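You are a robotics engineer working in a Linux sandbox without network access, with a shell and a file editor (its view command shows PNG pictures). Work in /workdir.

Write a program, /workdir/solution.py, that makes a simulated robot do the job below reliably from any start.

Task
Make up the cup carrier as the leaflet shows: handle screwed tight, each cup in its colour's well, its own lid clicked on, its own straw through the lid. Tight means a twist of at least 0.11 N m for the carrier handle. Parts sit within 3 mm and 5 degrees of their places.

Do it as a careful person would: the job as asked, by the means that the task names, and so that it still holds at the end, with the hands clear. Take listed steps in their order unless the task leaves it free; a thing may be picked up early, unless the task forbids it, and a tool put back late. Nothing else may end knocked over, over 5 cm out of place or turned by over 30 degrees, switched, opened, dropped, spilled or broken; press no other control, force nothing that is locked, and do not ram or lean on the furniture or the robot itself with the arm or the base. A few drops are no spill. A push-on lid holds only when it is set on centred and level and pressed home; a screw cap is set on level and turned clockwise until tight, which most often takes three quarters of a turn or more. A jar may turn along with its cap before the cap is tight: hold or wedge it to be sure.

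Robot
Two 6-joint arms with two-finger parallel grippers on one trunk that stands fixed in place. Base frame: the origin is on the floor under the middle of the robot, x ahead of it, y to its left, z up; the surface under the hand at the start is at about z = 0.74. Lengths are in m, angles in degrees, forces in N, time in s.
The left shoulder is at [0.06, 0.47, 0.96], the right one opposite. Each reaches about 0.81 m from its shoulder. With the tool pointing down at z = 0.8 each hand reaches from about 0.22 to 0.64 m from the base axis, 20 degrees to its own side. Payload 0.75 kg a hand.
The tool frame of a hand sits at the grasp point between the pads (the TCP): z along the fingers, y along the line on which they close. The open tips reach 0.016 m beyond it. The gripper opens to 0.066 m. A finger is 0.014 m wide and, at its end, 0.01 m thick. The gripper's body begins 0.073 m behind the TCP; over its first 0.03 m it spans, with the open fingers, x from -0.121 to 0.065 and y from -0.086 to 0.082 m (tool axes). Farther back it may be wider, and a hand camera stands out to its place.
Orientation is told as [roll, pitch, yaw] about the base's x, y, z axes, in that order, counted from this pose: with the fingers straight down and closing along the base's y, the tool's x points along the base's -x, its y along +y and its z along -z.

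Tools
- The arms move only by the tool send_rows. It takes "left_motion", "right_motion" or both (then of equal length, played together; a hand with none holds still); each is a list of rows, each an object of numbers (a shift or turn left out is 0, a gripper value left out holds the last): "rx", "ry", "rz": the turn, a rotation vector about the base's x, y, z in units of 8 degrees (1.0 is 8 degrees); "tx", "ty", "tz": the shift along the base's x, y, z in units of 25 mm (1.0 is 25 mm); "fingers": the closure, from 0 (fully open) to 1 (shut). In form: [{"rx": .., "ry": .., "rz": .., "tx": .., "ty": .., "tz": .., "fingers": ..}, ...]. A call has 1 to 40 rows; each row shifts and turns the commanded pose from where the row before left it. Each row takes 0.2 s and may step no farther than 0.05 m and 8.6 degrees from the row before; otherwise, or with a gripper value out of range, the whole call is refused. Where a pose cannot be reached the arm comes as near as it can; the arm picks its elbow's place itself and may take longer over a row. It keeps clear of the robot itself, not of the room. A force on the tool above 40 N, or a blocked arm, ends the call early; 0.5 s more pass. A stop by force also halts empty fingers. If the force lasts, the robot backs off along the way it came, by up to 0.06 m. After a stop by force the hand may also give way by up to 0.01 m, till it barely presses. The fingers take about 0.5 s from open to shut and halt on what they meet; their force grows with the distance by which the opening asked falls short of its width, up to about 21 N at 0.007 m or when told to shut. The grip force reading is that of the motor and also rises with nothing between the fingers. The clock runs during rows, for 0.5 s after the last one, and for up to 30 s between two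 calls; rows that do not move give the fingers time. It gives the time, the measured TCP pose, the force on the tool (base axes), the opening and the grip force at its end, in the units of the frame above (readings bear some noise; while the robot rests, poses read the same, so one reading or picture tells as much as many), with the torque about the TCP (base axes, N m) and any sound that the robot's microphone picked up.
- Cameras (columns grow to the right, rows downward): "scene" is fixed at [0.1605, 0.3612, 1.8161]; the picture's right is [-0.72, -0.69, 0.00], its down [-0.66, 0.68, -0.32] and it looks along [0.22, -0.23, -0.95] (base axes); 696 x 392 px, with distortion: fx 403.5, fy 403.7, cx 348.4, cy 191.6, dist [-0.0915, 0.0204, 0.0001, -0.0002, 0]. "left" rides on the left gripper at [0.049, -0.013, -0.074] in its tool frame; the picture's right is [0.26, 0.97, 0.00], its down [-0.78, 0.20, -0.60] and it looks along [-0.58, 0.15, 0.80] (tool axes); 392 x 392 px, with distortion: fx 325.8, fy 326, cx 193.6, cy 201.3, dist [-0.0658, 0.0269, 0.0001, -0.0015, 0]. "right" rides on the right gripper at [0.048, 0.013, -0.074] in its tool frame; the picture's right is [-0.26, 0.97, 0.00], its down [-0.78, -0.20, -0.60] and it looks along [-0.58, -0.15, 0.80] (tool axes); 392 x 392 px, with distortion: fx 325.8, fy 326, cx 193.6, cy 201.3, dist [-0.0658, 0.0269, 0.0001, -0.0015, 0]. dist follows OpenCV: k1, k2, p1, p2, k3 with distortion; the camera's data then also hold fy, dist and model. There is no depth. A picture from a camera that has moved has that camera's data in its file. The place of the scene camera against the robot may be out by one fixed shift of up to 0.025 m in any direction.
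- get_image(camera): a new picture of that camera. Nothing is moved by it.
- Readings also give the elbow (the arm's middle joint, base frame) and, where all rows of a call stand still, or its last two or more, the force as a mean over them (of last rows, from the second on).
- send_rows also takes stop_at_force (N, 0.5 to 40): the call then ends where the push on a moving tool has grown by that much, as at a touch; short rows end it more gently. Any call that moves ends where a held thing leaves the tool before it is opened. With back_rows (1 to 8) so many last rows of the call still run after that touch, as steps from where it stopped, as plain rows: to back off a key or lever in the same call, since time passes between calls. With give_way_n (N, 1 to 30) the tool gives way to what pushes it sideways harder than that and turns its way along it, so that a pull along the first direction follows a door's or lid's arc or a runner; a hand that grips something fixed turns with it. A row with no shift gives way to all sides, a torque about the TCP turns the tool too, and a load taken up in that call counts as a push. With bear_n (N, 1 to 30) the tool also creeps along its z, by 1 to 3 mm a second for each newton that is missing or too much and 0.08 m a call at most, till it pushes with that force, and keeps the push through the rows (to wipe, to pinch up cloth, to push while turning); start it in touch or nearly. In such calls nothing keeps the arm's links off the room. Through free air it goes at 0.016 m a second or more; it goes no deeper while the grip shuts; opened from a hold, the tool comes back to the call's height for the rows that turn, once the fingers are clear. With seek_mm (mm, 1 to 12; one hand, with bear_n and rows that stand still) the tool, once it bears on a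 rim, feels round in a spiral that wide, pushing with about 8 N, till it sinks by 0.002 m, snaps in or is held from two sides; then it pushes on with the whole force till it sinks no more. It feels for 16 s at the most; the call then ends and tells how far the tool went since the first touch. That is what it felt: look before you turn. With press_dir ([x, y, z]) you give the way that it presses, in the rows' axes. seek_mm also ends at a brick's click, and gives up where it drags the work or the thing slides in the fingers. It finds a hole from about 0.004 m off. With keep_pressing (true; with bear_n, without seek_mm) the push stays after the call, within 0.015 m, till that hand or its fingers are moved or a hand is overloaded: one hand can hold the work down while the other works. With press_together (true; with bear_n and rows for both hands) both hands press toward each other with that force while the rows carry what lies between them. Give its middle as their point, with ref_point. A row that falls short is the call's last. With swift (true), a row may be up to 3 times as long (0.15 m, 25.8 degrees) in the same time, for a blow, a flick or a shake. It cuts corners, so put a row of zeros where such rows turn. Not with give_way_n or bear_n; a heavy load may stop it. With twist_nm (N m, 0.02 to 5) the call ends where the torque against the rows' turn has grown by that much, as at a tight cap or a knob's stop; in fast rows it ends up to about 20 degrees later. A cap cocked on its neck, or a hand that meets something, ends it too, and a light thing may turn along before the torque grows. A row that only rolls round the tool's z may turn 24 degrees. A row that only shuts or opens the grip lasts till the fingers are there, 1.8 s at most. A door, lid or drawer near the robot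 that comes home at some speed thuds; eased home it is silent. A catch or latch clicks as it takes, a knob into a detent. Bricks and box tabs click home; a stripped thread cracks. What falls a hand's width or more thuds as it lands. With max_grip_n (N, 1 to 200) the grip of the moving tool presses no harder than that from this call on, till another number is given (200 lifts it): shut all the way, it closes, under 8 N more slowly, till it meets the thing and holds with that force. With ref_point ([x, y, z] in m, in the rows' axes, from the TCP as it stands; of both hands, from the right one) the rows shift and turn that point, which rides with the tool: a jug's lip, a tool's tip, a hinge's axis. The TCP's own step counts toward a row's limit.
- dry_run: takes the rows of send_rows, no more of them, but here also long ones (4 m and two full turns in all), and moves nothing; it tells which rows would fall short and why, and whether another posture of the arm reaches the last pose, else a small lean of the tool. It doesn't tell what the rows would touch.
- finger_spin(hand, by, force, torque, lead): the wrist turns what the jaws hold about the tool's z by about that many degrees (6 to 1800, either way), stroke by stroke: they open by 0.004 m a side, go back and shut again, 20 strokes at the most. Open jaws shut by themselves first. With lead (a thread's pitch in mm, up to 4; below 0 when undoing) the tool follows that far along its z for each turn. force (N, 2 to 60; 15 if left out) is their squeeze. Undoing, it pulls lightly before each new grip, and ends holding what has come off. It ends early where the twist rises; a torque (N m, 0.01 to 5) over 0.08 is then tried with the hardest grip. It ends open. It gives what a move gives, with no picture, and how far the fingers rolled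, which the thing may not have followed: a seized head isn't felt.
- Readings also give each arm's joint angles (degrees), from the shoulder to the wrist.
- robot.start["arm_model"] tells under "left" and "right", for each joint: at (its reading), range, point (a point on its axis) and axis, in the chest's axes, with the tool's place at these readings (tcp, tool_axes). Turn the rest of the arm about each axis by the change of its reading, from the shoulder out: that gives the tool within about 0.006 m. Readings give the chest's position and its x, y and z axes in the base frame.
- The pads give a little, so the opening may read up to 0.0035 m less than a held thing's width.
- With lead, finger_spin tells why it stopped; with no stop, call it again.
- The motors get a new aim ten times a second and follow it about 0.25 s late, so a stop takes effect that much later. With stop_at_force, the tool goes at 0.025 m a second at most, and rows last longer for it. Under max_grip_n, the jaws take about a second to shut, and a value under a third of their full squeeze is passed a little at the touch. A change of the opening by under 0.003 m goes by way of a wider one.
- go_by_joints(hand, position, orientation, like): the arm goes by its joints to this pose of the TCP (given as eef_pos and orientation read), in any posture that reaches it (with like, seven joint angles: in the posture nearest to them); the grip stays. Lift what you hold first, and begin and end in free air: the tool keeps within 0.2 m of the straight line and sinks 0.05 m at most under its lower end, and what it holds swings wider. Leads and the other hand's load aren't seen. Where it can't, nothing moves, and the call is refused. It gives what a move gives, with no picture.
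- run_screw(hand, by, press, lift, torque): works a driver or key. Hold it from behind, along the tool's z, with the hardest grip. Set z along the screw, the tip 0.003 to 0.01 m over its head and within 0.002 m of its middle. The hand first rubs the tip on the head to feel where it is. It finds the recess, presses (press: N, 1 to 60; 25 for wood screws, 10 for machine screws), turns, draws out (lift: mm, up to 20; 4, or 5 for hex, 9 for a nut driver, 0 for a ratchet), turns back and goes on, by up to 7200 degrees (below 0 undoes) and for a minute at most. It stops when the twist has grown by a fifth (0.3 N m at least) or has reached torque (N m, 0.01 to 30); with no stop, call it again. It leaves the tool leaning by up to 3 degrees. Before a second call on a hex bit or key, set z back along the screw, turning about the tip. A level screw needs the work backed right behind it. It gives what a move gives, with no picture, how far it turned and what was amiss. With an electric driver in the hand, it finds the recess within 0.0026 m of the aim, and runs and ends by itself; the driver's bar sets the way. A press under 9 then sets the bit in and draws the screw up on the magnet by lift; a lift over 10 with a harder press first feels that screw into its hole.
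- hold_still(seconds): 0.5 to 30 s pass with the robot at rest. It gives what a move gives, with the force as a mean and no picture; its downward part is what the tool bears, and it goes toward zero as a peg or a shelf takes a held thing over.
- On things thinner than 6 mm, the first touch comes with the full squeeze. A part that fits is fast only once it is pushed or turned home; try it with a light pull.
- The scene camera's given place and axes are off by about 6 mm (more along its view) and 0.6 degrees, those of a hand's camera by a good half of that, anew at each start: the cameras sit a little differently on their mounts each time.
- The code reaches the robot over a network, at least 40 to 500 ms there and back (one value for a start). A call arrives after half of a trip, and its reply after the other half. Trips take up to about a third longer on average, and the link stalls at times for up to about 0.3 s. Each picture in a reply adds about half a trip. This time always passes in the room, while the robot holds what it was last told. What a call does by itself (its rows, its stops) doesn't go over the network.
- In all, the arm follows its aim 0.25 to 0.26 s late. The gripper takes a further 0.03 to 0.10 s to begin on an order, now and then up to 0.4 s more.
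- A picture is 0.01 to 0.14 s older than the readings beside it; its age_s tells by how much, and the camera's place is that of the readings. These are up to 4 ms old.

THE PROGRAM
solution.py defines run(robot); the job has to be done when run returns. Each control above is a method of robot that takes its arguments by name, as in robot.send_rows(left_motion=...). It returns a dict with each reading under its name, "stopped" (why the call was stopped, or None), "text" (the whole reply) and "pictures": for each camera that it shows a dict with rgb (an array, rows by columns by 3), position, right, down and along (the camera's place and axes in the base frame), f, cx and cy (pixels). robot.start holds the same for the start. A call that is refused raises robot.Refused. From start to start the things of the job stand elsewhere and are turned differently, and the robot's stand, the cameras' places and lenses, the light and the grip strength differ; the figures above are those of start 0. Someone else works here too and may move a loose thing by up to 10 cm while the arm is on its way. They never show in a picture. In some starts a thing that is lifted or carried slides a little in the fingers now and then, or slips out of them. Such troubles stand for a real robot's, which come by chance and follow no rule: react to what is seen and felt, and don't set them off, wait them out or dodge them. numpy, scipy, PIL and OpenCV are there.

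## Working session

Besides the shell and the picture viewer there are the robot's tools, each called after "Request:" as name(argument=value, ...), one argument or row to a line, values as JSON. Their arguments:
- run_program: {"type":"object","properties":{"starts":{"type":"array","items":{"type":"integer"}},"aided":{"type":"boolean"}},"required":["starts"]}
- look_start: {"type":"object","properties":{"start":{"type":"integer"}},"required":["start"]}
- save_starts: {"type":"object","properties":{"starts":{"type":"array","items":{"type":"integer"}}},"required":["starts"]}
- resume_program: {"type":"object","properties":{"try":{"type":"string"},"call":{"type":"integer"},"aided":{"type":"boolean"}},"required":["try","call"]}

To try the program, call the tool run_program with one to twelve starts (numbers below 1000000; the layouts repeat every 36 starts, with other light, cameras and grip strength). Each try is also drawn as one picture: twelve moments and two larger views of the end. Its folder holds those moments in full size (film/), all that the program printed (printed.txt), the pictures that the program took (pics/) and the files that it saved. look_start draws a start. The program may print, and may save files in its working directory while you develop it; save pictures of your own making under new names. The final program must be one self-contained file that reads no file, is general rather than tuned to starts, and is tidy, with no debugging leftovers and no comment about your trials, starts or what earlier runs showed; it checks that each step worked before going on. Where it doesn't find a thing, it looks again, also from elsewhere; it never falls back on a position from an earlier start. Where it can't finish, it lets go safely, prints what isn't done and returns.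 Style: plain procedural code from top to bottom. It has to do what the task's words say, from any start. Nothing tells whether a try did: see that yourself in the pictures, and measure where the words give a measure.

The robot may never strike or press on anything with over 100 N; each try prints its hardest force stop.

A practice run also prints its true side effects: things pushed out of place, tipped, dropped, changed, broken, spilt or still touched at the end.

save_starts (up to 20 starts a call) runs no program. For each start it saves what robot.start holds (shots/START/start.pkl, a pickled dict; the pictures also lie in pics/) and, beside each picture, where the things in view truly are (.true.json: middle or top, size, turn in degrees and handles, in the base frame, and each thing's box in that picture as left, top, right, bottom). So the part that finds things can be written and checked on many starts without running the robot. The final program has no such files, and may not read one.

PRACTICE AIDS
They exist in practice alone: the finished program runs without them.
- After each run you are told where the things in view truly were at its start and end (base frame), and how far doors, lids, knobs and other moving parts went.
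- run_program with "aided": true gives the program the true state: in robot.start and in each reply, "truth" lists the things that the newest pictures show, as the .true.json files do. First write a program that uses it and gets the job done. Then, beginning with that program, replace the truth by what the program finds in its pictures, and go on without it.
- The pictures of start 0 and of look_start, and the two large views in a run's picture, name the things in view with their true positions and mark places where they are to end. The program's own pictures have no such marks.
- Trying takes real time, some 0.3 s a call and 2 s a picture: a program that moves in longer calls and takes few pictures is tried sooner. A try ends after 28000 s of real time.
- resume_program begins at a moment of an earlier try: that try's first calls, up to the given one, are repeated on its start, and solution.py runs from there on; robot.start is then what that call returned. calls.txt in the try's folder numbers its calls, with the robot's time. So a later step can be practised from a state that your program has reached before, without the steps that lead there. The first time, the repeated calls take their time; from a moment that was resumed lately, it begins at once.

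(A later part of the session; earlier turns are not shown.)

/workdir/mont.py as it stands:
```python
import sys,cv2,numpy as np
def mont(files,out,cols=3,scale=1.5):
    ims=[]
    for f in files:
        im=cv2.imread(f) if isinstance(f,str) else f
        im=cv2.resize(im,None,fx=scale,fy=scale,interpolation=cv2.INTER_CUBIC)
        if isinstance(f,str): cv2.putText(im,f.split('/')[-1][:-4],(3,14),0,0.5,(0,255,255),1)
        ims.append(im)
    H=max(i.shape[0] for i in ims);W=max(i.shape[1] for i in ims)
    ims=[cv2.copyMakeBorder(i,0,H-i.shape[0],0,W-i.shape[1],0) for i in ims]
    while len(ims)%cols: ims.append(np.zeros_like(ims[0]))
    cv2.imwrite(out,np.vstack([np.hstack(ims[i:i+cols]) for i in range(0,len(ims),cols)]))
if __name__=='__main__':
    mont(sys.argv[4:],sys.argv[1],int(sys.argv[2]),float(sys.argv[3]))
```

```bash
cd /workdir; cat src/c_motion.py
```

```text
# ---------------------------------------------------------------- driving the arms

TOOL_DOWN = np.diag([-1.0, 1.0, -1.0])
# A joint stops short of its command by a constant, a share of its load, its friction, and more friction under load.
LAG = np.array([[0, -0.2, -0.03, 0, -0.04, 0], [0, -0.127, -0.1, -0.38, -0.26, 0],
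                [0.13, 0.25, 0.2, 0.17, 0.14, 0.12], [0, 0.071, 0.055, 0.15, 0.05, 0]]).T * DEG
LAG_DOUBT = np.array([[0.1, 0.15, 0.15, 0.1, 0.1, 0.1], [0, 0.03, 0.03, 0.15, 0.15, 0],
                      [0.06, 0.1, 0.1, 0.08, 0.08, 0.06], [0, 0.02, 0.02, 0.05, 0.05, 0]]).T * DEG
SCATTER = np.array([0.08, 0.12, 0.22, 0.2, 0.22, 0.15]) * DEG    # of where a joint stops for one command
STIFFNESS = np.array([60, 265, 227, 20, 80, 15])    # N m / rad


def note(reply):
    """Takes over the readings of a reply; the tool's pose refines the coarser joint angles."""
    state["reply"] = reply
    state["clicked"] |= any(sound in str(reply.get("heard")) for sound in ("snap", "click"))
    for hand, sign in zip(HANDS, (-1, 1)):
        q = np.array(reply[hand + "_joint angles"])[[0, 1, 3, 4, 5, 6]] * [sign, 1, 1, sign, 1, sign] * DEG
        frames = links(hand, q)
        rotation = Rotation.from_euler("xyz", reply[hand + "_orientation"], degrees=True).as_matrix() @ TOOL_DOWN
        miss = untwist(inverse(frames[6]) @ frame(rotation, reply[hand + "_eef_pos"]))
        trust = np.repeat([3.0, 1.0], 3)
        motions = adjoint(inverse(frames[6])) @ screws(frames) * trust[:, None]
        q += np.linalg.solve(motions.T @ motions + np.eye(6), motions.T @ (miss * trust))
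        moved = norm(q - arms[hand].get("reading", q))
        if moved > 0.05 * DEG:
            fade_slack(hand, moved)
        arms[hand].update(reading=q, gap=reply[hand + "_finger_gap"])
    return reply


def lag_terms(hand, reading, direction):
    loads = moments(links(hand, reading))
    return np.c_[np.ones(6), loads, direction * np.ones(6), direction * np.abs(loads)]


def command_for(hand, reading, direction):
    """The pose to command so that joints that move in this direction stop at reading."""
    return tool(hand, reading + (arms[hand]["lag"] * lag_terms(hand, reading, direction)).sum(1))


def learn_lag(hand, wanted, direction):
    """Corrects the lag model of the joints that have clearly moved."""
    arm = arms[hand]
    terms = lag_terms(hand, wanted, direction)
    for joint in np.flatnonzero(direction):
        arm["lag doubt"][joint, 0, 0] += (0.025 * DEG) ** 2
        weights, expected = gain(arm["lag doubt"][joint], terms[[joint]], SCATTER[joint] ** 2)
        arm["lag"][joint] += weights[:, 0] * np.clip(wanted[joint] - arm["reading"][joint], -0.6 * DEG, 0.6 * DEG)
        arm["lag doubt"][joint] -= weights @ expected @ weights.T


def send(hand, poses, **options):
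    """Leads the commanded pose through poses, one row or more each; gives the reason if it was stopped."""
    arm, rows = arms[hand], []
    for pose in poses:
        step = np.r_[(pose - arm["command"])[:3, 3] / 0.025, untwist(pose @ inverse(arm["command"]))[3:] / (8 * DEG)]
        count = int(max(norm(step[:3]) / 1.9, norm(step[3:]) / 1.05)) + 1
        rows += [dict(zip(("tx", "ty", "tz", "rx", "ry", "rz"), (step / count).tolist()))] * count
        arm["command"] = pose
    for first in range(0, len(rows), 40):
        reply = note(state["robot"].send_rows(**{hand + "_motion": rows[first:first + 40]}, **options))
        if reply["stopped"] or "out of reach" in reply["text"]:    # either one resets the commands
            for each in HANDS:
                arms[each].update(command=command_for(each, arms[each]["reading"], 0), in_step=False)
            return reply["stopped"]
    return None


def restate_command(hand):
    """In free air, commands a pose outright, for the rows that follow to count from."""
    arm = arms[hand]
    arm.update(command=command_for(hand, arm["reading"], 0), in_step=True)
    orientation = Rotation.from_matrix(arm["command"][:3, :3] @ TOOL_DOWN).as_euler("xyz", degrees=True)
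    try:
        note(state["robot"].go_by_joints(hand=hand, position=arm["command"][:3, 3].tolist(), orientation=orientation.tolist(),
                                         like=state["reply"][hand + "_joint angles"]))
    except state["robot"].Refused:
        arm["in_step"] = False


def follow(hand, path, free=True, **options):
    """Moves through true joint angles, one set a row, and leaves the joints resting amid their friction."""
    wanted = np.array([q - joint_error(hand, q - state["x"][SLOTS[hand]][:6]) for q in path])
    steps = np.diff(np.vstack([arms[hand]["reading"], wanted]), axis=0)
    directions = np.clip(steps / (0.03 * DEG), -1, 1)
    late = np.sign(steps[-3:].sum(0)) * (np.abs(steps[-3:].sum(0)) > 0.04 * DEG)
    commands = [command_for(hand, q, direction) for q, direction in zip(wanted[:-1], directions)]
    stopped = send(hand, commands + [command_for(hand, wanted[-1], late)] * 3 + [command_for(hand, wanted[-1], 0)], **options)
    if stopped and not options:
        raise Setback(f"the {hand} arm was stopped: {stopped}")
    if free and np.abs(arms[hand]["reading"] - wanted[-1]).max() > 1.5 * DEG:
        arms[hand]["in_step"] = False
    if free and arms[hand]["in_step"]:
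        learn_lag(hand, wanted[-1], late * (np.abs(steps[-3:].sum(0)) > 2 * SCATTER))
    return stopped


def eased(count):
    """count steps from 0 to 1 that start and end gently."""
    speeds = np.minimum(np.minimum(np.arange(count), np.arange(count)[::-1]) + 0.5, 2)
    return np.cumsum(speeds) / speeds.sum()


def trace(hand, poses):
    """The joint angles for a series of tool poses, in the arm's present posture."""
    now = joints(hand)
    path = joints_for(hand, poses, np.sign(now[4]))
    if np.isnan(path).any() or np.abs(np.diff(np.vstack([now, path]), axis=0)).max() > 30 * DEG:
        raise Setback(f"the {hand} arm cannot reach")
    return path


def glide(hand, goal, step=0.012, **options):
    """Moves the tool in a straight line."""
    start = where(hand)
    way = untwist(inverse(start) @ goal)
    count = int(max(norm(way[:3]) / step, norm(way[3:]) / (4 * DEG)) * 1.2 + 1.5)
    return follow(hand, trace(hand, start @ twist(eased(count)[:, None] * way)), **options)


def set_fingers(hand, gap):
    """Opens the fingers to gap, or with gap 0 shuts them with their full force."""
    note(state["robot"].send_rows(**{hand + "_motion": [dict(fingers=float(np.clip(1 - gap / OPEN, 0, 1)))] * 2}))


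# ---------------------------------------------------------------- keeping clear

CLOSE = 0.008    # the room wanted at a working pose
WIDE = 0.028     # the room kept on the way
# Balls (x, y, z, radius) in the tool's frame. Those at the fingertips are too small, as these may come closer.
FINGER_BALLS = np.array([[x, y, z, r] for xs, y, z, r in [
    ((-1, 5), 5, 11, -2), ((-1, 6), 6, 1, 1), ((-4, 8), 8, -11, 4), ((-7, 9), 11, -25, 7),
    ((-11, 11), 16, -42, 12), ((-15, 15), 17, -60, 14)] for x in xs]) / 1000
PALM_BALLS = np.array([[x, y, -88, 18] for x in (-22, 12) for y in range(-69, 70, 23)] + [
    [-10, 0, -125, 36], [51, -13, -83, 20], [35, -10, -105, 18], [-95, 0, -117, 31], [-62, 0, -120, 28],
    [0, 0, -165, 42], [0, 0, -200, 42]]) / 1000
UPPER_ARM_BALLS = np.array([[0, 0, 0, 62], [5, 0, 75, 56], [10, 0, 150, 58], [15, 0, 225, 62], [5, 0, 298, 62]]) / 1000
FOREARM_BALLS = np.array([[0, 0, z, radius] for z, radius in ((0, 65), (60, 56), (120, 47), (180, 40), (240, 38))]) / 1000


def load(hand):
    """The name of what the hand holds, or None."""
    return next((name for name in present() if things[name]["parent"] == hand), None)


def thing_balls(name):
    """Small balls that line a thing's surface."""
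    balls = []
    for part in SHAPES[name]:
        radius, half = part["size"][0], part["size"][2]
        angles = np.linspace(0, 2 * np.pi, 8 if radius > 0.007 else 1, endpoint=False)
        for z in np.linspace(0.004 - half, half - 0.004, int(half / 0.011) + 1):
            balls += [[(radius - 0.004) * np.cos(a), (radius - 0.004) * np.sin(a), part["centre"][2, 3] + z, 0.004] for a in angles]
    return np.array(balls)


def hand_balls(hand, pose, gap):
    """The centres and radii of balls that cover a hand."""
    balls = np.vstack([FINGER_BALLS, FINGER_BALLS * [1, -1, 1, 1], PALM_BALLS * [1, 1 if hand == "left" else -1, 1, 1]])
    opening = np.outer(np.repeat([0.5, -0.5, 0], [len(FINGER_BALLS)] * 2 + [len(PALM_BALLS)]), [0, 1, 0])
    return put(pose, balls[:, :3] + np.asarray(gap)[..., None, None] * opening), balls[:, 3]


def arm_balls(hand, q, gap):
    """The same for the whole arm; the upper arm and forearm come last."""
    frames = links(hand, q)
    centres, radii = hand_balls(hand, frames[..., 6, :, :], gap)
    upper, fore = put(frames[..., 1, :, :], UPPER_ARM_BALLS[:, :3]), put(frames[..., 2, :, :], FOREARM_BALLS[:, :3])
    return np.concatenate([centres, upper, fore], -2), np.r_[radii, UPPER_ARM_BALLS[:, 3], FOREARM_BALLS[:, 3]]


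def ball_gaps(first, first_radii, second, second_radii):
    """The least distance between two sets of balls."""
    squares = (first ** 2).sum(-1)[..., :, None] + (second ** 2).sum(-1)[..., None, :] - 2 * first @ np.swapaxes(second, -1, -2)
    return (np.sqrt(np.abs(squares)) - first_radii[:, None] - second_radii).min((-1, -2))


def obstacles(hand, skip=(), other_arm=True):
    """What a hand has to keep clear of, and the balls of its load."""
    held, other = load(hand), OTHER[hand]
    scene = dict(solids=surroundings([held, *skip], keep_out), load=np.zeros((0, 4)), arm=None)
    if held and held not in skip:
        scene["load"] = thing_balls(held)
        scene["load"][:, :3] = put(inverse(where(hand)) @ where(held), scene["load"][:, :3])
    if other_arm:
        centres, radii = arm_balls(other, np.array([joints(other), *arms[other]["plans"]]), arms[other]["gap"])
        scene["arm"] = centres.reshape(-1, 3), np.tile(radii, len(centres))
    return scene


def room(hand, q, scene, gap=None):
    """The distance from the arm and its load to the nearest obstacle, for each row of joint angles."""
    gap = np.broadcast_to(arms[hand]["gap"] if gap is None else gap, len(q))
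    if len(q) > 100:
        return np.concatenate([room(hand, q[k:k + 100], scene, gap[k:k + 100]) for k in range(0, len(q), 100)])
    centres, radii = arm_balls(hand, q, gap)
    own = ball_gaps(centres[:, :-12], radii[:-12], centres[:, -10:], radii[-10:]) + 0.015
    carried = put(tool(hand, q), scene["load"][:, :3])
    over_table = carried[..., 0].min(1, initial=np.inf) - state["front edge"]    # so that what slips stays on it
    centres, radii = np.concatenate([centres, carried], 1), np.r_[radii, scene["load"][:, 3]]
    nearest = distances(scene["solids"], centres.reshape(-1, 3)).min(0).reshape(centres.shape[:2])
    least = np.min([(np.minimum(nearest, centres[..., 2] - TABLE) - radii).min(1), own, over_table], 0)
    return np.minimum(least, ball_gaps(centres, radii, *scene["arm"])) if scene["arm"] else least


# ---------------------------------------------------------------- paths

LEVERS = np.array([0.5, 0.5, 0.4, 0.15, 0.22, 0.1])    # m of the hand's travel for a joint's radian


def route(hand, goal):
    """Joint angles between which straight moves lead clear of everything to goal."""
    scene, ends = obstacles(hand), np.array([joints(hand), goal])
    at_ends = room(hand, ends, scene)

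    def advance(start, end):
        """How far the way is clear from start to end, and whether that is all of it."""
        line = np.linspace(start, end, int(norm((end - start) * LEVERS) / 0.015) + 2)
        needed = (at_ends - 0.002 + 0.1 * norm((line[:, None] - ends) * LEVERS)).min(1).clip(None, WIDE)
        blocked = np.flatnonzero(room(hand, line, scene) < needed)
        return (line[max(blocked[0] - 2, 0)], False) if len(blocked) else (end, True)

    def grow(tree, target):
        branch = min(tree, key=lambda branch: norm((branch[-1] - target) * LEVERS))
        reached, arrived = advance(branch[-1], target)
        tree.append(branch + [reached])
        return arrived

    trees = [[[ends[0]]], [[ends[1]]]]
    joined = grow(trees[0], goal)
    for attempt in range(500):
        if joined:
            break
        tree, opposite = trees[attempt % 2], trees[1 - attempt % 2]
        raised = np.array([0, -0.2, -0.2, 0, 0, 0]) + chance.normal(0, 0.2 + min(attempt / 150, 0.6), 6) * [0.6, 0.6, 0.6, 1, 1, 1]
        middle = ends[attempt % 2] + (ends[1 - attempt % 2] - ends[attempt % 2]) * chance.random() ** 2
        offset = state["x"][SLOTS[hand]][:6]
        grow(tree, np.clip(middle + raised, LOWEST + offset, HIGHEST + offset))
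        joined = grow(opposite, tree[-1][-1])
    if not joined:
        raise Setback(f"no clear way for the {hand} arm")
    path = trees[0][-1][:-1] + trees[1][-1][::-1]
    for _ in range(25 if len(path) > 2 else 0):
        first, second = np.sort(chance.choice(len(path) - 1, 2, replace=False))
        cut = [path[k] + (path[k + 1] - path[k]) * chance.random() for k in (first, second)]
        if advance(*cut)[1]:
            path = path[:first + 1] + cut + path[second + 1:]
    corners = [path[0]]
    while len(path) > 1:
        path = path[next((k for k in range(len(path) - 1, 1, -1) if advance(path[0], path[k])[1]), 1):]
        corners.append(path[0])
    return corners


def travel(hand, goal):
    """Takes the arm to true joint angles, round whatever is in the way."""
    for _ in range(3):
        if not arms[hand]["in_step"]:
            restate_command(hand)
        corners, path = route(hand, goal), []
        for start, end in zip(corners, corners[1:]):
            poses = tool(hand, np.linspace(start, end, 11))
            steps = np.array([untwist(step) for step in inverse(poses[:-1]) @ poses[1:]])
            rows = max(norm(steps[:, :3]).max() / 0.035, norm(steps[:, 3:]).max() / (7.5 * DEG), np.abs(end - start).max() / (100 * DEG))
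            path += list(start + eased(int(10 * rows) + 3)[:, None] * (end - start))
        follow(hand, path)
        if np.abs(joints(hand) - goal).max() < 5 * DEG:
            return
    raise Setback(f"the {hand} arm does not get to its goal")


def park(hand):
    """Moves an arm up and to its own side."""
    goal = np.array([5, -35, 115, 0, 85, 0]) * DEG
    if norm((joints(hand) - goal) * LEVERS) > 0.05:
        travel(hand, goal)


# ---------------------------------------------------------------- choosing views

def offset_derivative(name, base, key, at=None):
    """How the filter's state moves name against base at the frame key; tilts count as at 5 cm."""
    derivative = adjoint(inverse(key)) @ (locate(name, at)[1] - locate(base, at)[1])
    return derivative * np.array([1, 1, 0.5, 0.05, 0.05, 0])[:, None]


def doubt_of(derivative, covariance):
    return np.sqrt(np.trace(derivative @ covariance @ derivative.T))


def foresee(hand, q, names):
    """The filter's covariance as a picture of these things from the joint angles q would leave it."""
    picture = bare_picture(hand + " camera", readings() | {hand: q - joint_error(hand, q)})
    eye_derivative, covariance = locate(picture["camera"], picture["at"])[1], state["P"]
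    for name in names:
        pose, derivative = locate(name, picture["at"])
        points, normals, labels = outline(name, pose, picture, surroundings([name]))
        weights = np.where(labels == PLAIN, 0.2, 0.6)
        if weights.sum() > 12:
            moves = edge_derivative(picture, pose, points, normals)
            matrix, _ = condense(moves, normals, 0 * weights, weights, nearness(name, pose, [picture]))
            weights, expected = gain(covariance, matrix @ adjoint(inverse(pose)) @ (derivative - eye_derivative),
                                     np.eye(6) + matrix @ SHAPE_NOISE @ matrix.T)
            covariance = covariance - weights @ expected @ weights.T
    return covariance


def viewpoints(hand, target, near, far, count=1500):
    """Clear joint angles from which the hand's camera faces target, the handiest first."""
    ways = unit(chance.normal(size=(count, 3)))
    ways[:, 2] = np.abs(ways[:, 2])
    eyes = pointing(-ways, target + ways * chance.uniform(near, far, (count, 1))) @ turn(2, chance.uniform(0, 2 * np.pi, count))
    q = joints_for(hand, eyes @ inverse(things[hand + " camera"]["base"]), 1)
    q = q[within_limits(hand, q) & (q[:, 4] > 15 * DEG) & (np.abs(q[:, 3]) < 120 * DEG)]
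    q = q[room(hand, q, obstacles(hand)) > WIDE] if len(q) else q
    return q[np.argsort(norm((q - joints(hand)) * LEVERS))]


def go_to_view(hand, target, names, derivative, near=0.13, far=0.35):
    """Takes the hand's camera to where seeing these things tells most about derivative. False if nowhere."""
    views = viewpoints(hand, target, near, far)
    if len(views) < 15:
        views = np.vstack([viewpoints(hand, target, near, far, 4000), viewpoints(hand, target, far, far + 0.12, 500)])
    views = views[np.unique((np.linspace(0, 0.99, 36) ** 2 * len(views)).astype(int))] if len(views) else views
    costs = [doubt_of(derivative, foresee(hand, q, names)) * (1 + 0.3 * norm((q - joints(hand)) * LEVERS)) for q in views]
    for best in np.argsort(costs)[:3]:
        try:
            travel(hand, views[best])
            return True
        except Setback:
            continue
    return False
```

```bash
cd /workdir; cat dev/show.py; cat dev/wrap.py; cat exp/x8.py; ls runs | tail -15
```

```text
import sys,pickle,time,os,copy
os.chdir('/tmp'); sys.path.insert(0,'/workdir')
import numpy as np, cv2
import solution as S
from solution import *
from mont import mont
PAL=np.array([[128,128,128],[0,0,255],[0,255,0],[255,0,0],[0,140,200],[0,0,0]],np.uint8)
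def draw(pic,items,s=2,gain=1.3,labels=False,edges=True):
    im=PAL[pic['labels']] if labels else (pic['rgb']*gain).clip(0,255).astype(np.uint8)[:,:,::-1]
    im=cv2.resize(im,None,fx=s,fy=s,interpolation=cv2.INTER_NEAREST if labels else cv2.INTER_CUBIC)
    for name,T in items:
        P,n,l=outline(name,T,pic,surroundings([name]))
        if not len(P): continue
        uv=to_pixels(pic,put(inverse(pic['pose'])@T,P)); off,found,bare=find_edges(pic,uv,n,l,2.5)
        for u,o,f,b in zip(uv,off,found,bare):
            c=(255,255,0) if not b else (0,255,255) if f and abs(o)<1 else (255,0,255)
            cv2.circle(im,tuple(((u+.5)*s-.5).round().astype(int)),1,c,-1)
    return im
def crop(im,pic,p,s,half):
    u=(to_pixels(pic,put(inverse(pic['pose']),np.array([p])))[0]*s).astype(int)
    im=cv2.copyMakeBorder(im,half,half,half,half,0); u=u.clip(0,np.array(im.shape[1::-1])-2*half)
    return im[u[1]:u[1]+2*half,u[0]:u[0]+2*half]
def restore(snap):
    snap=copy.deepcopy(snap)
    for k,t in (('state',state),('arms',arms),('things',things),('fixtures',fixtures),('keep_out',keep_out)): t.clear(); t.update(snap.get(k,{}))
def load_rec(run): return pickle.load(open(f'/workdir/runs/{run}/rec.pkl','rb'))
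def picture_at(rec,i):
    "state just before call i (1-based as in log.txt) and its picture"
    e=rec[i-1]; restore(e['snap']); c=e['k']['camera']
    return develop(c+' camera',e['r']['pictures'][c])
def pics(rec): return [i+1 for i,e in enumerate(rec) if e['name']=='get_image']
def restore(snap):
    for k,t in (('state',state),('arms',arms),('things',things),('fixtures',fixtures),('keep_out',keep_out)): t.clear(); t.update(copy.deepcopy(snap[k]))
def records(run): return pickle.load(open('/workdir/runs/%s/rec.pkl'%run,'rb'))
np.set_printoptions(precision=3,suppress=True,linewidth=200)
def checkpoint(run,label):
    n,snap,reply,truth=pickle.load(open('/workdir/runs/%s/cp_%s.pkl'%(run,label),'rb')); restore(snap); state['reply']=reply
def be_at(hand,q): arms[hand]['reading']=q-joint_error(hand,q)
def records(run):
    import glob
    out=[]
    for f in sorted(glob.glob('/workdir/runs/%s/rec*.stream'%run)):
        with open(f,'rb') as h:
            try:
                while 1: out.append(pickle.load(h))
            except EOFError: pass
    return out or pickle.load(open('/workdir/runs/%s/rec.pkl'%run,'rb'))
load_rec=records


# ======== dev wrapper (not in the final program)
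import pickle as _pk, time as _tm, builtins as _bi, traceback as _tb, copy as _cp, os as _os
np.set_printoptions(precision=2, suppress=True, linewidth=200)
_logf = None
class _Stream:
    n = 0; f = None
    def __len__(s): return s.n
    def append(s, rec):
        if s.f is None or s.f.tell() > 30e6: s.f = open('rec%04d.stream' % s.n, 'wb')
        _pk.dump(rec, s.f); s.f.flush(); s.n += 1
_REC = _Stream()
_TRUTH = {}
_SEEN = {}
_T0 = _tm.time()
def L(*a):
    global _logf
    if _logf is None: _logf = open('log.txt', 'w')
    _bi.print('[%d %.0fs]' % (len(_REC), _tm.time() - _T0), *a, file=_logf, flush=True)
def snapshot():
    return _cp.deepcopy(dict(state={k: v for k, v in state.items() if k not in ('robot', 'reply')}, arms=arms, things=things, fixtures=fixtures, keep_out=keep_out))
class _Robot:
    def __init__(s, robot): s.r = robot; s.start = robot.start; s.Refused = robot.Refused
    def __getattr__(s, name):
        def f(**k):
            r = getattr(s.r, name)(**k)
            rec = dict(name=name, k=k, r={a: b for a, b in r.items() if a != 'text'}, text=r.get('text', '')[-400:])
            if name == 'get_image': rec['snap'] = snapshot()
            _REC.append(rec)
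            if name == 'get_image':
                for t in r.get('truth', []): _TRUTH.setdefault(t['name'], []).append((len(_REC), t))
            if r.get('stopped'): L('STOP', r['stopped'])
            if r.get('heard'): L('HEARD', r['heard'])
            hard = r.get('hardest press of base, trunk or arm so far')
            if hard and hard != _SEEN.get('hard'): L('ARMPRESS', hard); _SEEN['hard'] = hard
            return r
        return f
_TN = {'carrier': 'cup carrier', 'handle': 'carrier handle', 'cup': 'juice cup', 'lid': 'cup lid', 'straw': 'cup straw', 'tray': 'scrap tray'}
_HALF = {'carrier': .023, 'handle': .1, 'cup': .059, 'lid': .011, 'straw': .0875, 'tray': .015}
def truth_error(name):
    if kind(name) not in _HALF: return ''
    T = where(name); c = put(T, np.array([[0, 0, _HALF[kind(name)]]]))[0]
    tilt = np.degrees(np.arccos(np.clip(T[2, 2], -1, 1)))
    l = _TRUTH.get(_TN[kind(name)], [])
    if not l: return '%s tilt %.1f' % (c * 1e3, tilt)
    n, t = min(l, key=lambda e: norm(np.array(e[1]['centre']) - c) + 0.0005 * min(len(_REC) - e[0], 30))
    return '%s err %s tilt %.1f/%s yaw %s age %d' % ((c * 1e3).round(1), ((c - t['centre']) * 1e3).round(1), tilt, t['tilt'], t['yaw'], len(_REC) - n)
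def report():
    for name in present(): L('  ', name, things[name]['parent'], truth_error(name))
_observe = observe
def observe(name, picture, *a):
    r = _observe(name, picture, *a)
    if r is not None: L('    obs', picture['camera'][:5], name, r, '%.2f/%d' % _LASTFIT[0], truth_error(name))
    return r
_fit = fit
_LASTFIT = [(0, 0)]
def fit(*a):
    r = _fit(*a); _LASTFIT[0] = (r['share'], r['seen']); return r
_follow = follow
def follow(hand, path, free=True, **o):
    r = _follow(hand, path, free, **o)
    L('  move', hand, len(path), 'err', (where(hand) - tool(hand, path[-1]))[:3, 3] * 1e3, 'dq', (joints(hand) - path[-1]) / DEG, 'q', (joints(hand) / DEG).round(), 'F', state['reply'][hand + '_contact_force'])
    return r
def wrapped(job):
    def run(robot):
        global _T0
        _T0 = _tm.time()
        try: job(_Robot(robot))
        except Exception:
            L(_tb.format_exc()); _bi.print(_tb.format_exc()[-600:])
        report(); checkpoint('end'); _REC.append(dict(name='end', snap=snapshot(), start=robot.start))
        import resource; L('peak MB', resource.getrusage(resource.RUSAGE_SELF).ru_maxrss // 1024, 'cpu', _tm.process_time())
    return run
def checkpoint(label):
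    "save the state so that a later try can resume here"
    L('CHECKPOINT', label, 'call', _BASE[0] + len(_REC))
    _pk.dump((_BASE[0] + len(_REC), snapshot(), state['reply'], _TRUTH), open('cp_%s.pkl' % label, 'wb'))
_BASE = [0]
def resume(robot, path):
    n, snap, reply, truth = _pk.load(open(path, 'rb')); _BASE[0] = n
    for k, t in (('state', state), ('arms', arms), ('things', things), ('fixtures', fixtures), ('keep_out', keep_out)): t.clear(); t.update(snap.get(k, {}))
    state.update(robot=robot, reply=reply); note(robot.hold_still(seconds=0.5))
    _TRUTH.update({k: [(0, t) for _, t in l[-8:]] for k, l in truth.items()})
def rel(name, base):
    T = inverse(where(base)) @ where(name)
    return '%s in %s: %s tilt %.1f' % (name, base, (T[:3, 3] * 1e3).round(1), np.degrees(np.arccos(min(T[2, 2], 1))))
def status(hand):
    r = state['reply']
    return '%s gap %.1f grip %.1f F %s T %s' % (hand, r[hand + '_finger_gap'] * 1e3, r[hand + '_grasp_force'], r[hand + '_contact_force'], r[hand + '_torque'])
_set_fingers = set_fingers
def set_fingers(hand, gap):
    _set_fingers(hand, gap); L('  fingers', gap, status(hand))
def _logged(name, after):
    f = globals()[name]
    def g(*a, **k):
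        try: r = f(*a, **k)
        except Setback as e:
            if not getattr(e, 'told', 0): L('== SETBACK in', name, e); e.told = 1
            raise
        except Exception as e:
            if not getattr(e, 'told', 0): L('== Error in', name, repr(e)); L(_tb.format_exc()); e.told = 1
            raise
        s = after(r, *a)
        if s: L('==', name, s)
        return r
    globals()[name] = g
def _grip(g): return 'h%.0f t%.0f' % (1e3 * put(g['tool'], np.array([[.003, 0, .006]]))[0, 2], np.degrees(np.arctan2(g['tool'][0, 2], -g['tool'][2, 2])))
_logged('survey', lambda r, *a: (report(), checkpoint('survey')) and 'missing %s' % [n for n in PARTS if n not in things])
_logged('plan_step', lambda r, *a: '%.0f %s' % (r[0] / DEG, r[1]))
_logged('plan_stroke', lambda r, *a: '%s %s q %s %.0f' % (r[0], _grip(r[1]), (r[2][0] / DEG).round(), r[3] / DEG))
_logged('stroke', lambda r, *a: 'along %.0f pried %d total %.0f %s | %s' % (r[0] / DEG, r[1], state['screwed'] / DEG, rel('handle', 'carrier'), truth_error('carrier')))
_logged('close_on', lambda r, h, n, g, st: '%s %s %s gap %.1f q %s' % (h, n, _grip(g), arms[h]['gap'] * 1e3, (joints(h) / DEG).round()) if things[n]['parent'] != 'carrier' else '')
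_logged('hover', lambda r, h, n: '%s q %s' % (rel(n, seat(n)[0]), (joints(h) / DEG).round()))
_logged('lower', lambda r, h, n, above: '%.1f: %.1f %s' % (above * 1e3, r * 1e3, rel(n, seat(n)[0])))
_logged('press', lambda r, h, n, f: '%.1f %s' % (height(n) * 1e3, rel(n, seat(n)[0])))
_logged('install', lambda r, h, n, st: 'DONE %s | %s' % (rel(n, seat(n)[0]), truth_error(n)))
_logged('put_down', lambda r, h, n, st: truth_error(n))
_logged('hand_over', lambda r, h, n, *a: truth_error(n))
_logged('look_again', lambda r, *a: report() or 'missing %s done %d' % ([n for n in PARTS if n not in things], len(state['done'])))
for _n in ('work', 'free_hand', 'pick', 'calibrate'): _logged(_n, lambda *a: '')
_ease_off = ease_off
def ease_off(hand):
    L('=  before easing', status(hand)); _ease_off(hand)
# ---- injected troubles for start numbers 1000..1999
_START = int(_os.getcwd().split('start')[-1]) if '_start' in _os.getcwd() else 0
_R = np.random.default_rng(_START)
_DROP = list(_R.choice(PARTS, 2, replace=False)) if 1000 <= _START < 2000 else []
_MOVE = list(_R.choice(PARTS[:7], 1)) if 1000 <= _START < 2000 else []
_SHIFT = list(_R.choice(PARTS, 1)) if 1000 <= _START < 2000 else []
_send = send
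def send(hand, poses, **o):
    n = load(hand)
    if n in _DROP and len(poses) > 14:
        _DROP.remove(n); k = int(_R.integers(3, len(poses) - 4)); _send(hand, poses[:k])
        L('== INJECT drop', n, (where(n)[:3, 3] * 1e3).round())
        _set_fingers(hand, arms[hand]['gap'] + 0.02); _set_fingers(hand, 0)
        for h in HANDS: arms[h]['in_step'] = False
        return 'held thing left the tool (injected)'
    return _send(hand, poses, **o)
_pick = pick
def pick(name):
    for todo, n in ((_MOVE, name), (_SHIFT, 'carrier')):
        if name in todo:
            todo.remove(name)
            for _ in range(100):
                d = _R.normal(size=2); d *= _R.uniform(0.03, 0.1 if n != 'carrier' else 0.06) / norm(d)
                c = (where(n) @ SHAPES[n][0]['centre'])[:3, 3]
                T = shift(*(c[:2] + d)) @ turn(2, _R.uniform(-.4, .4)) @ shift(*-c[:2]) @ where(n)
                if distances(surroundings([n, *(state['done'] if n == 'carrier' else [])]), (T @ SHAPES[n][0]['centre'])[None, :3, 3]).min() > (0.1 if n == 'carrier' else 0.06) and c[0] + d[0] > state['front edge'] + 0.08:
                    things[n]['base'] = T; L('== INJECT move', n, (d * 1e3).round()); break
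    return _pick(name)
_survey = survey
def survey(pictures):
    _survey(pictures)
    if 2000 <= _START < 3000:
        keep = GRIPS['lid']; GRIPS['lid'] = [g for g in keep if g['width'] < 0.03 and g['tool'][2, 2] > -0.8]
        n = 'red lid'; _, hand, grip, st = max((best_grip(h, n, where(n), np.zeros(3), 0.03, scene_with(n, where(n))) for h in HANDS), key=lambda w: w[0]); GRIPS['lid'] = keep
        close_on(hand, n, grip, st); take_up(hand, n); glide(hand, shift(z=0.03) @ where(hand), free=False); best = (-np.inf, None)
        for _ in range(500):
            z = _R.uniform(0.05, 0.2); p = where('carrier')[:2, 3] + [0, 0.2] + _R.normal(size=2) * [0.05, 0.1]; t = _R.uniform(95, 145)
            m, st = plan_placing(hand, n, shift(*p, TABLE + z) @ turn(2, _R.uniform(0, 7)) @ turn(1, t * DEG), 0.02); m += t / 5 - 50 * z
            if distances(surroundings([n]), np.array([[*p, TABLE + 0.02]])).min() > 0.05 and p[0] > state['front edge'] + 0.1 and m > best[0]: best, at = (m, st, z, t), np.r_[p, TABLE]
        L('== INJECT flip', n, best[0], best[2:])
        travel(hand, best[1][0]); set_fingers(hand, 0.05); set_fingers(hand, 0)
        state['spot'] = at
        raise Setback('flipped')
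run = wrapped(run)
032_start117
032_start118
032_start119
033_start120
033_start121
033_start122
033_start123
033_start124
033_start125
033_start126
033_start127
033_start128
033_start129
033_start130
033_start131
```

```bash
cd /workdir; cat src/a_base.py
```

```text
"""Make up the cup carrier: handle, cups, lids and straws, in the leaflet's order.

The joint readings are some degrees off, so one Kalman filter holds the errors of the arms and
cameras together with the poses of all things, and is fed with outlines found in the pictures.
Grasps, views and paths are planned against that model.

Lengths are in m and angles in radians. Poses are 4 x 4 frames; a thing's frame lies at its foot,
with z along its axis. Small motions are 6-vectors: shift, then turn.
"""
import cv2
import numpy as np
from scipy.spatial.distance import cdist
from scipy.spatial.transform import Rotation

HANDS = ("left", "right")
OTHER = {"left": "right", "right": "left"}
COLOURS = ("red", "green", "blue")
PLAIN, RED, GREEN, BLUE, WOOD, DARK, RUBBER = range(7)
LABELS = {"red": RED, "green": GREEN, "blue": BLUE}
TABLE = 0.74
DEG = np.pi / 180
UP = np.array([0.0, 0.0, 1.0])

state = {}    # the robot, its last reply and the filter
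arms = {}     # per hand: readings, command and the model of the joints' lag
things = {}   # per camera or thing: its parent, its pose on it and its shape
fixtures = {}  # things that are not tracked, but stand in the way
keep_out = {}  # spaces that the arms stay out of
chance = np.random.default_rng(1)


class Setback(Exception):
    """A step did not work out; the text says which."""


# ---------------------------------------------------------------- frames

inverse = np.linalg.inv


def norm(vectors):
    return np.sqrt((vectors * vectors).sum(-1))


def unit(vectors):
    return vectors / (norm(vectors)[..., None] + 1e-12)


def frame(rotation, position):
    shape = np.broadcast_shapes(np.shape(rotation)[:-2], np.shape(position)[:-1])
    pose = np.zeros(shape + (4, 4))
    pose[..., :3, :3], pose[..., :3, 3], pose[..., 3, 3] = rotation, position, 1
    return pose


def shift(x=0.0, y=0.0, z=0.0):
    return frame(np.eye(3), np.stack(np.broadcast_arrays(x, y, z), -1))


def turn(axis, angle):
    pose = frame(np.eye(3), np.zeros(np.shape(angle) + (3,)))
    i, j = (axis + 1) % 3, (axis + 2) % 3
    pose[..., i, i] = pose[..., j, j] = np.cos(angle)
    pose[..., j, i], pose[..., i, j] = np.sin(angle), -np.sin(angle)
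    return pose


def pointing(axis, position):
    """The frame at position whose z is turned onto axis by the shortest way."""
    half = unit(unit(axis) + [1e-6, 0, 1])
    rotation = (2 * half[..., :, None] * half[..., None, :] - np.eye(3)) * [-1, -1, 1]
    return frame(rotation, position)


def put(pose, points):
    return points @ np.swapaxes(pose[..., :3, :3], -1, -2) + pose[..., None, :3, 3]


def twist(motion):
    return frame(Rotation.from_rotvec(motion[..., 3:]).as_matrix(), motion[..., :3])


def untwist(pose):
    return np.r_[pose[:3, 3], Rotation.from_matrix(pose[:3, :3]).as_rotvec()]


def adjoint(pose):
    """Carries a small motion from the axes of pose into those that pose is given in."""
    matrix = np.zeros((6, 6))
    matrix[:3, :3] = matrix[3:, 3:] = pose[:3, :3]
    matrix[:3, 3:] = np.cross(pose[:3, 3], pose[:3, :3], axis=0)
    return matrix


def spread(metres, degrees, about=np.eye(4)):
    """The covariance of a pose that may shift and turn this much along the axes of about."""
    root = adjoint(about) * np.r_[np.ones(3) * metres, np.ones(3) * degrees * DEG]
    return root @ root.T


# ---------------------------------------------------------------- arms

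SHOULDER = {"left": np.array([0.06, 0.47, 0.96]), "right": np.array([0.06, -0.47, 0.96])}
LINKS = [shift(), shift(), shift(0.06, 0, 0.3), shift(), shift(0, 0, 0.3), shift()]
AXES = [2, 1, 1, 2, 1, 2]
WRIST_TO_TCP = 0.1997
LOWEST = np.array([-110, -80, 25, -168, -98, -168]) * DEG
HIGHEST = np.array([110, 66, 165, 168, 116, 168]) * DEG
OPEN = 0.066


def links(hand, q):
    """The frames of the six joints and of the TCP."""
    frames = [shift(*SHOULDER[hand])]
    for k, (link, axis) in enumerate(zip(LINKS, AXES)):
        frames.append(frames[-1] @ link @ turn(axis, q[..., k]))
    return np.stack(frames[1:] + [frames[-1] @ shift(z=WRIST_TO_TCP)], -3)


def tool(hand, q):
    return links(hand, q)[..., 6, :, :]


def screws(frames):
    """The small motion, in base axes, that each joint gives the tool."""
    axes = frames[np.arange(6), :3, AXES]
    return np.c_[np.cross(frames[:6, :3, 3], axes), axes].T


def moments(frames):
    """Roughly the torque (N m) that the arm's own weight puts on each joint."""
    elbow, wrist, tcp = (frames[k, :3, 3] for k in (2, 4, 6))
    masses = [(2, 8, (frames[1, :3, 3] + elbow) / 2), (3, 9, (elbow + wrist) / 2), (6, 8, (wrist + tcp) / 2)]
    motions = screws(frames)
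    return -sum((np.arange(6) < carried_by) * weight * (motions[2] + np.cross(point, UP) @ motions[3:])
                for carried_by, weight, point in masses)


def joints_for(hand, pose, bend):
    """The joint angles for a tool pose, with the wrist bent down (1) or up (-1); NaN out of reach."""
    wrist = pose[..., :3, 3] - WRIST_TO_TCP * pose[..., :3, 2] - SHOULDER[hand]
    upper, lower, kink = np.hypot(0.06, 0.3), 0.3, np.arctan2(0.06, 0.3)
    cosine = (norm(wrist) ** 2 - upper ** 2 - lower ** 2) / (2 * upper * lower)
    elbow = np.arccos(np.where(np.abs(cosine) < 1, cosine, np.nan))
    waist = np.arctan2(wrist[..., 1], wrist[..., 0])
    shoulder = (np.arctan2(norm(wrist[..., :2]), wrist[..., 2])
                - np.arctan2(lower * np.sin(elbow), upper + lower * np.cos(elbow)))
    rest = turn(1, -shoulder - elbow) @ turn(2, -waist) @ pose
    return np.stack([waist, shoulder - kink, elbow + kink,
                     np.arctan2(bend * rest[..., 1, 2], bend * rest[..., 0, 2]),
                     bend * np.arccos(np.clip(rest[..., 2, 2], -1, 1)),
                     np.arctan2(bend * rest[..., 2, 1], -bend * rest[..., 2, 0])], -1)


def within_limits(hand, q):
    reading = q - state["x"][SLOTS[hand]][:6]
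    return ((reading > LOWEST) & (reading < HIGHEST)).all(-1)


# ---------------------------------------------------------------- shapes

def round_part(label, profile, x=0.0, y=0.0, sides=64):
    """A convex part turned from a profile of (height, radius)."""
    angles = (np.arange(sides) + 0.5) * 2 * np.pi / sides
    points = np.array([[x + r * np.cos(a), y + r * np.sin(a), z] for z, r in profile for a in angles])
    radius, low, high = max(r for _, r in profile), profile[0][0], profile[-1][0]
    return dict(label=label, points=points, centre=shift(x, y, (low + high) / 2),
                size=np.array([radius, radius, (high - low) / 2, radius]))


def box_part(label, length, width, height):
    half = np.array([length, width, height]) / 2
    corners = np.array([[x, y, z] for z in (0, 2) for x in (-1, 1) for y in (-1, 1)])
    return dict(label=label, points=corners * half, centre=shift(z=half[2]), size=np.r_[half, length + width])


def block(x, y, top):
    """A solid that fills the ranges x and y from the floor up to top."""
    return shift(np.mean(x), np.mean(y)), [box_part(DARK, np.ptp(x), np.ptp(y), top)]


BOARD = 0.008       # the thickness of the boards on the table
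PLATE = 0.0135      # the carrier's thickness
WELL_TOP = 0.046
STUD_TOP = 0.028
CUP = 0.118
LID = 0.022
LID_PLATE = 0.011   # the lid's height without its boss
TURNED_OVER = shift(z=LID_PLATE) @ turn(0, np.pi)
STRAW = 0.175
SOCKET = 0.048      # the height of the sockets in which the straws stand
KNOB = 0.18         # the height of the knob's middle on the handle
WELLS = {colour: 0.0625 * np.array([np.cos(angle * DEG), np.sin(angle * DEG)])
         for colour, angle in zip(COLOURS, (-150, -30, 90))}

# The corners of a finger in the tool's frame, when shut.
FINGER = np.array([[x, y, 0.0157] for x in (-0.0012, 0.0088) for y in (0, 0.00175)]
                  + [[x, y, -0.04] for x in (-0.0204, 0.02) for y in (0.0052, 0.0258)])

SHAPES = {
    "open fingers": [dict(box_part(RUBBER, 0.001, 0.001, 0.001), points=(FINGER + [0, OPEN / 2, 0]) * [1, side, 1]) for side in (1, -1)],
    "carrier": [round_part(WOOD, [(0, 0.0957), (0.002, 0.097), (PLATE, 0.097)])]
    + [round_part(LABELS[c], [(PLATE, 0.029), (WELL_TOP, 0.029)], *WELLS[c]) for c in COLOURS],
    "handle": [round_part(WOOD, [(0.16, 0.0123), (0.165, 0.0162), (0.195, 0.0162), (0.2, 0.0123)], sides=8),
               round_part(DARK, [(0, 0.01), (0.02, 0.01)]),    # the foot mirrors its surroundings and shows no outline
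               round_part(PLAIN, [(0.015, 0.005), (0.166, 0.005)])],
    "tray": [box_part(RED, 0.17, 0.14, 0.03)],
}
SOCKETS = {"red": (0.01, 0.005), "green": (0.1, 0.07), "blue": (0.01, 0.075), "handle": (0.1, -0.05)}
RACK = [round_part(PLAIN, [(0, radius), (SOCKET, radius)], *place) for radius, place in zip((0.007, 0.007, 0.007, 0.015), SOCKETS.values())]
for colour, label in LABELS.items():
    SHAPES[colour + " cup"] = [round_part(label, [(0, 0.0202), (0.113, 0.0245)]),
                               round_part(label, [(0.113, 0.0252), (0.1155, 0.026), (CUP, 0.0252)])]
    SHAPES[colour + " lid"] = [round_part(label, [(0, 0.0289), (0.005, 0.0294), (LID_PLATE, 0.029)]),
                               round_part(label, [(LID_PLATE, 0.011), (LID, 0.011)])]
    SHAPES[colour + " straw"] = [round_part(label, [(0, 0.004), (STRAW, 0.004)], sides=32)]


def kind(name):
    return name.split()[-1]


def wobble(name, metres, degrees):
    """The covariance of a thing that may have moved about its middle.

    The carrier stays flat on the table, and the facets of the handle's knob may face any way.
    """
    if name == "carrier":
        return spread(np.array([metres, metres, 0.0003]), np.array([0.1, 0.1, degrees]))
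    return spread(metres, np.array([degrees, degrees, 15 if name == "handle" else degrees]), SHAPES[name][0]["centre"])


def solids(placed):
    """Stacks the parts of {name: (pose, parts)}; each part counts as a box cut by a cylinder."""
    rows = [(name, index, pose @ part["centre"], part["size"], part["label"])
            for name, (pose, parts) in placed.items() for index, part in enumerate(parts)]
    names, indices, poses, sizes, labels = (np.array(column) for column in zip(*rows))
    return dict(name=names, index=indices, into=inverse(poses), size=sizes, label=labels)


def distances(bodies, points):
    """The signed distance of each point (columns) from each solid (rows)."""
    into = bodies["into"].astype(np.float32)
    x, y, z = np.abs(into[:, :3, :3] @ points.T.astype(np.float32) + into[:, :3, 3:]).transpose(1, 0, 2)
    half_x, half_y, half_z, radius = bodies["size"].T[:, :, None].astype(np.float32)
    across = np.maximum(np.maximum(x - half_x, y - half_y), np.sqrt(x * x + y * y) - radius)
    along = z - half_z
    return np.sqrt(np.maximum(across, 0) ** 2 + np.maximum(along, 0) ** 2) + np.minimum(np.maximum(across, along), 0)


def ray_hits(bodies, eye, points, margin):
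    """Where the rays from eye enter each solid: 1 at the point, infinite where they miss."""
    start = put(bodies["into"], eye[None])
    way = put(bodies["into"], points) - start + 1e-12
    size = bodies["size"][:, None] + margin
    reach = size[..., :3] * np.sign(way)
    a, b = (way[..., :2] ** 2).sum(-1), (way * start)[..., :2].sum(-1)
    square = b * b - a * ((start[..., :2] ** 2).sum(-1) - size[..., 3] ** 2)
    root = np.sqrt(np.maximum(square, 0))
    enter = np.maximum(((-reach - start) / way).max(-1), (-b - root) / a)
    leave = np.minimum(((reach - start) / way).min(-1), (-b + root) / a)
    return np.where((square > 0) & (enter < leave) & (leave > 0), enter, np.inf)


# ---------------------------------------------------------------- the filter

CAMERAS = ("left camera", "right camera", "scene camera")
SLOTS = {hand: slice(18 * k, 18 * k + 18) for k, hand in enumerate(HANDS)}
SLOTS.update({name: slice(36 + 6 * k, 42 + 6 * k) for k, name in enumerate(CAMERAS + tuple(SHAPES))})
STATES = 36 + 6 * (len(CAMERAS) + len(SHAPES))

# An arm's true angles: its readings + a fixed offset + sag under its weight + slack that comes and goes.
OFFSET = np.array([2, 2, 2, 4, 4, 4]) * DEG
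SAG = np.array([0.01, 0.1, 0.1, 0.5, 0.5, 0.01]) * DEG
SLACK = np.array([0.04, 0.04, 0.04, 0.08, 0.08, 0.08]) * DEG


def joint_error(hand, reading):
    offset, sag, slack = state["x"][SLOTS[hand]].reshape(3, 6)
    return offset + sag * moments(links(hand, reading)) + slack


def joints(hand):
    """The arm's true joint angles now."""
    return arms[hand]["reading"] + joint_error(hand, arms[hand]["reading"])


def readings():
    return {hand: arms[hand]["reading"] for hand in HANDS}


def locate(name, at=None):
    """The pose of a hand, camera or thing at the given readings, and its derivative by the filter's state."""
    derivative = np.zeros((6, STATES))
    if name is None:
        return np.eye(4), derivative
    if name in HANDS:
        reading = (at or readings())[name]
        frames = links(name, reading + joint_error(name, reading))
        motions = screws(frames)
        derivative[:, SLOTS[name]] = np.c_[motions, motions * moments(frames), motions]
        return frames[6], derivative
    parent, derivative = locate(things[name]["parent"], at)
    pose = parent @ things[name]["base"] @ twist(state["x"][SLOTS[name]])
    derivative[:, SLOTS[name]] = adjoint(pose)
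    return pose, derivative


def where(name):
    return locate(name)[0]


def attach(name, parent, pose, doubt):
    """From now on name, which is at pose within the covariance doubt, rides on parent."""
    things[name] = dict(parent=parent, base=inverse(where(parent)) @ pose)
    slot = SLOTS[name]
    state["x"][slot] = state["P"][slot] = state["P"][:, slot] = 0
    loosen(name, doubt)


def loosen(name, doubt):
    state["P"][SLOTS[name], SLOTS[name]] += doubt


def fade_slack(hand, moved):
    kept = 0.95 * np.exp(-moved / 0.7)
    slot = slice(SLOTS[hand].start + 12, SLOTS[hand].stop)
    state["x"][slot] *= kept
    state["P"][slot] *= kept
    state["P"][:, slot] *= kept
    state["P"][slot, slot] += np.diag(SLACK ** 2) * (1 - kept ** 2)


def gain(covariance, derivative, noise):
    """The Kalman gain, and the covariance of the surprise."""
    expected = derivative @ covariance @ derivative.T + noise
    return np.linalg.solve(expected, derivative @ covariance).T, expected


def feed(derivative, surprise, noise):
    """Updates the filter with a measurement."""
    weights, expected = gain(state["P"], derivative, noise)
    state["x"] += weights @ surprise
    state["P"] -= weights @ expected @ weights.T
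    for name in present():    # the state holds only small motions
        things[name]["base"] = things[name]["base"] @ twist(state["x"][SLOTS[name]])
        state["x"][SLOTS[name]] = 0


def align(name, pose, metres, degrees):
    """Tells the filter that a thing is at pose, within these doubts along the thing's axes."""
    now, derivative = locate(name)
    feed(adjoint(inverse(now)) @ derivative, untwist(inverse(now) @ pose), spread(metres, degrees))


def present():
    return [name for name in SHAPES if name in things]


def screwed_in(name):
    """Whether name is the handle, and far enough down its thread to be fast on the carrier."""
    return name == "handle" and state["screwed"] > np.pi


def surroundings(skip=(), more=None):
    """All known things and fixtures, and any more that are given, as solids."""
    placed = {name: (where(name), SHAPES[name]) for name in present()} | fixtures | (more or {})
    return solids({name: entry for name, entry in placed.items() if name not in skip})
```

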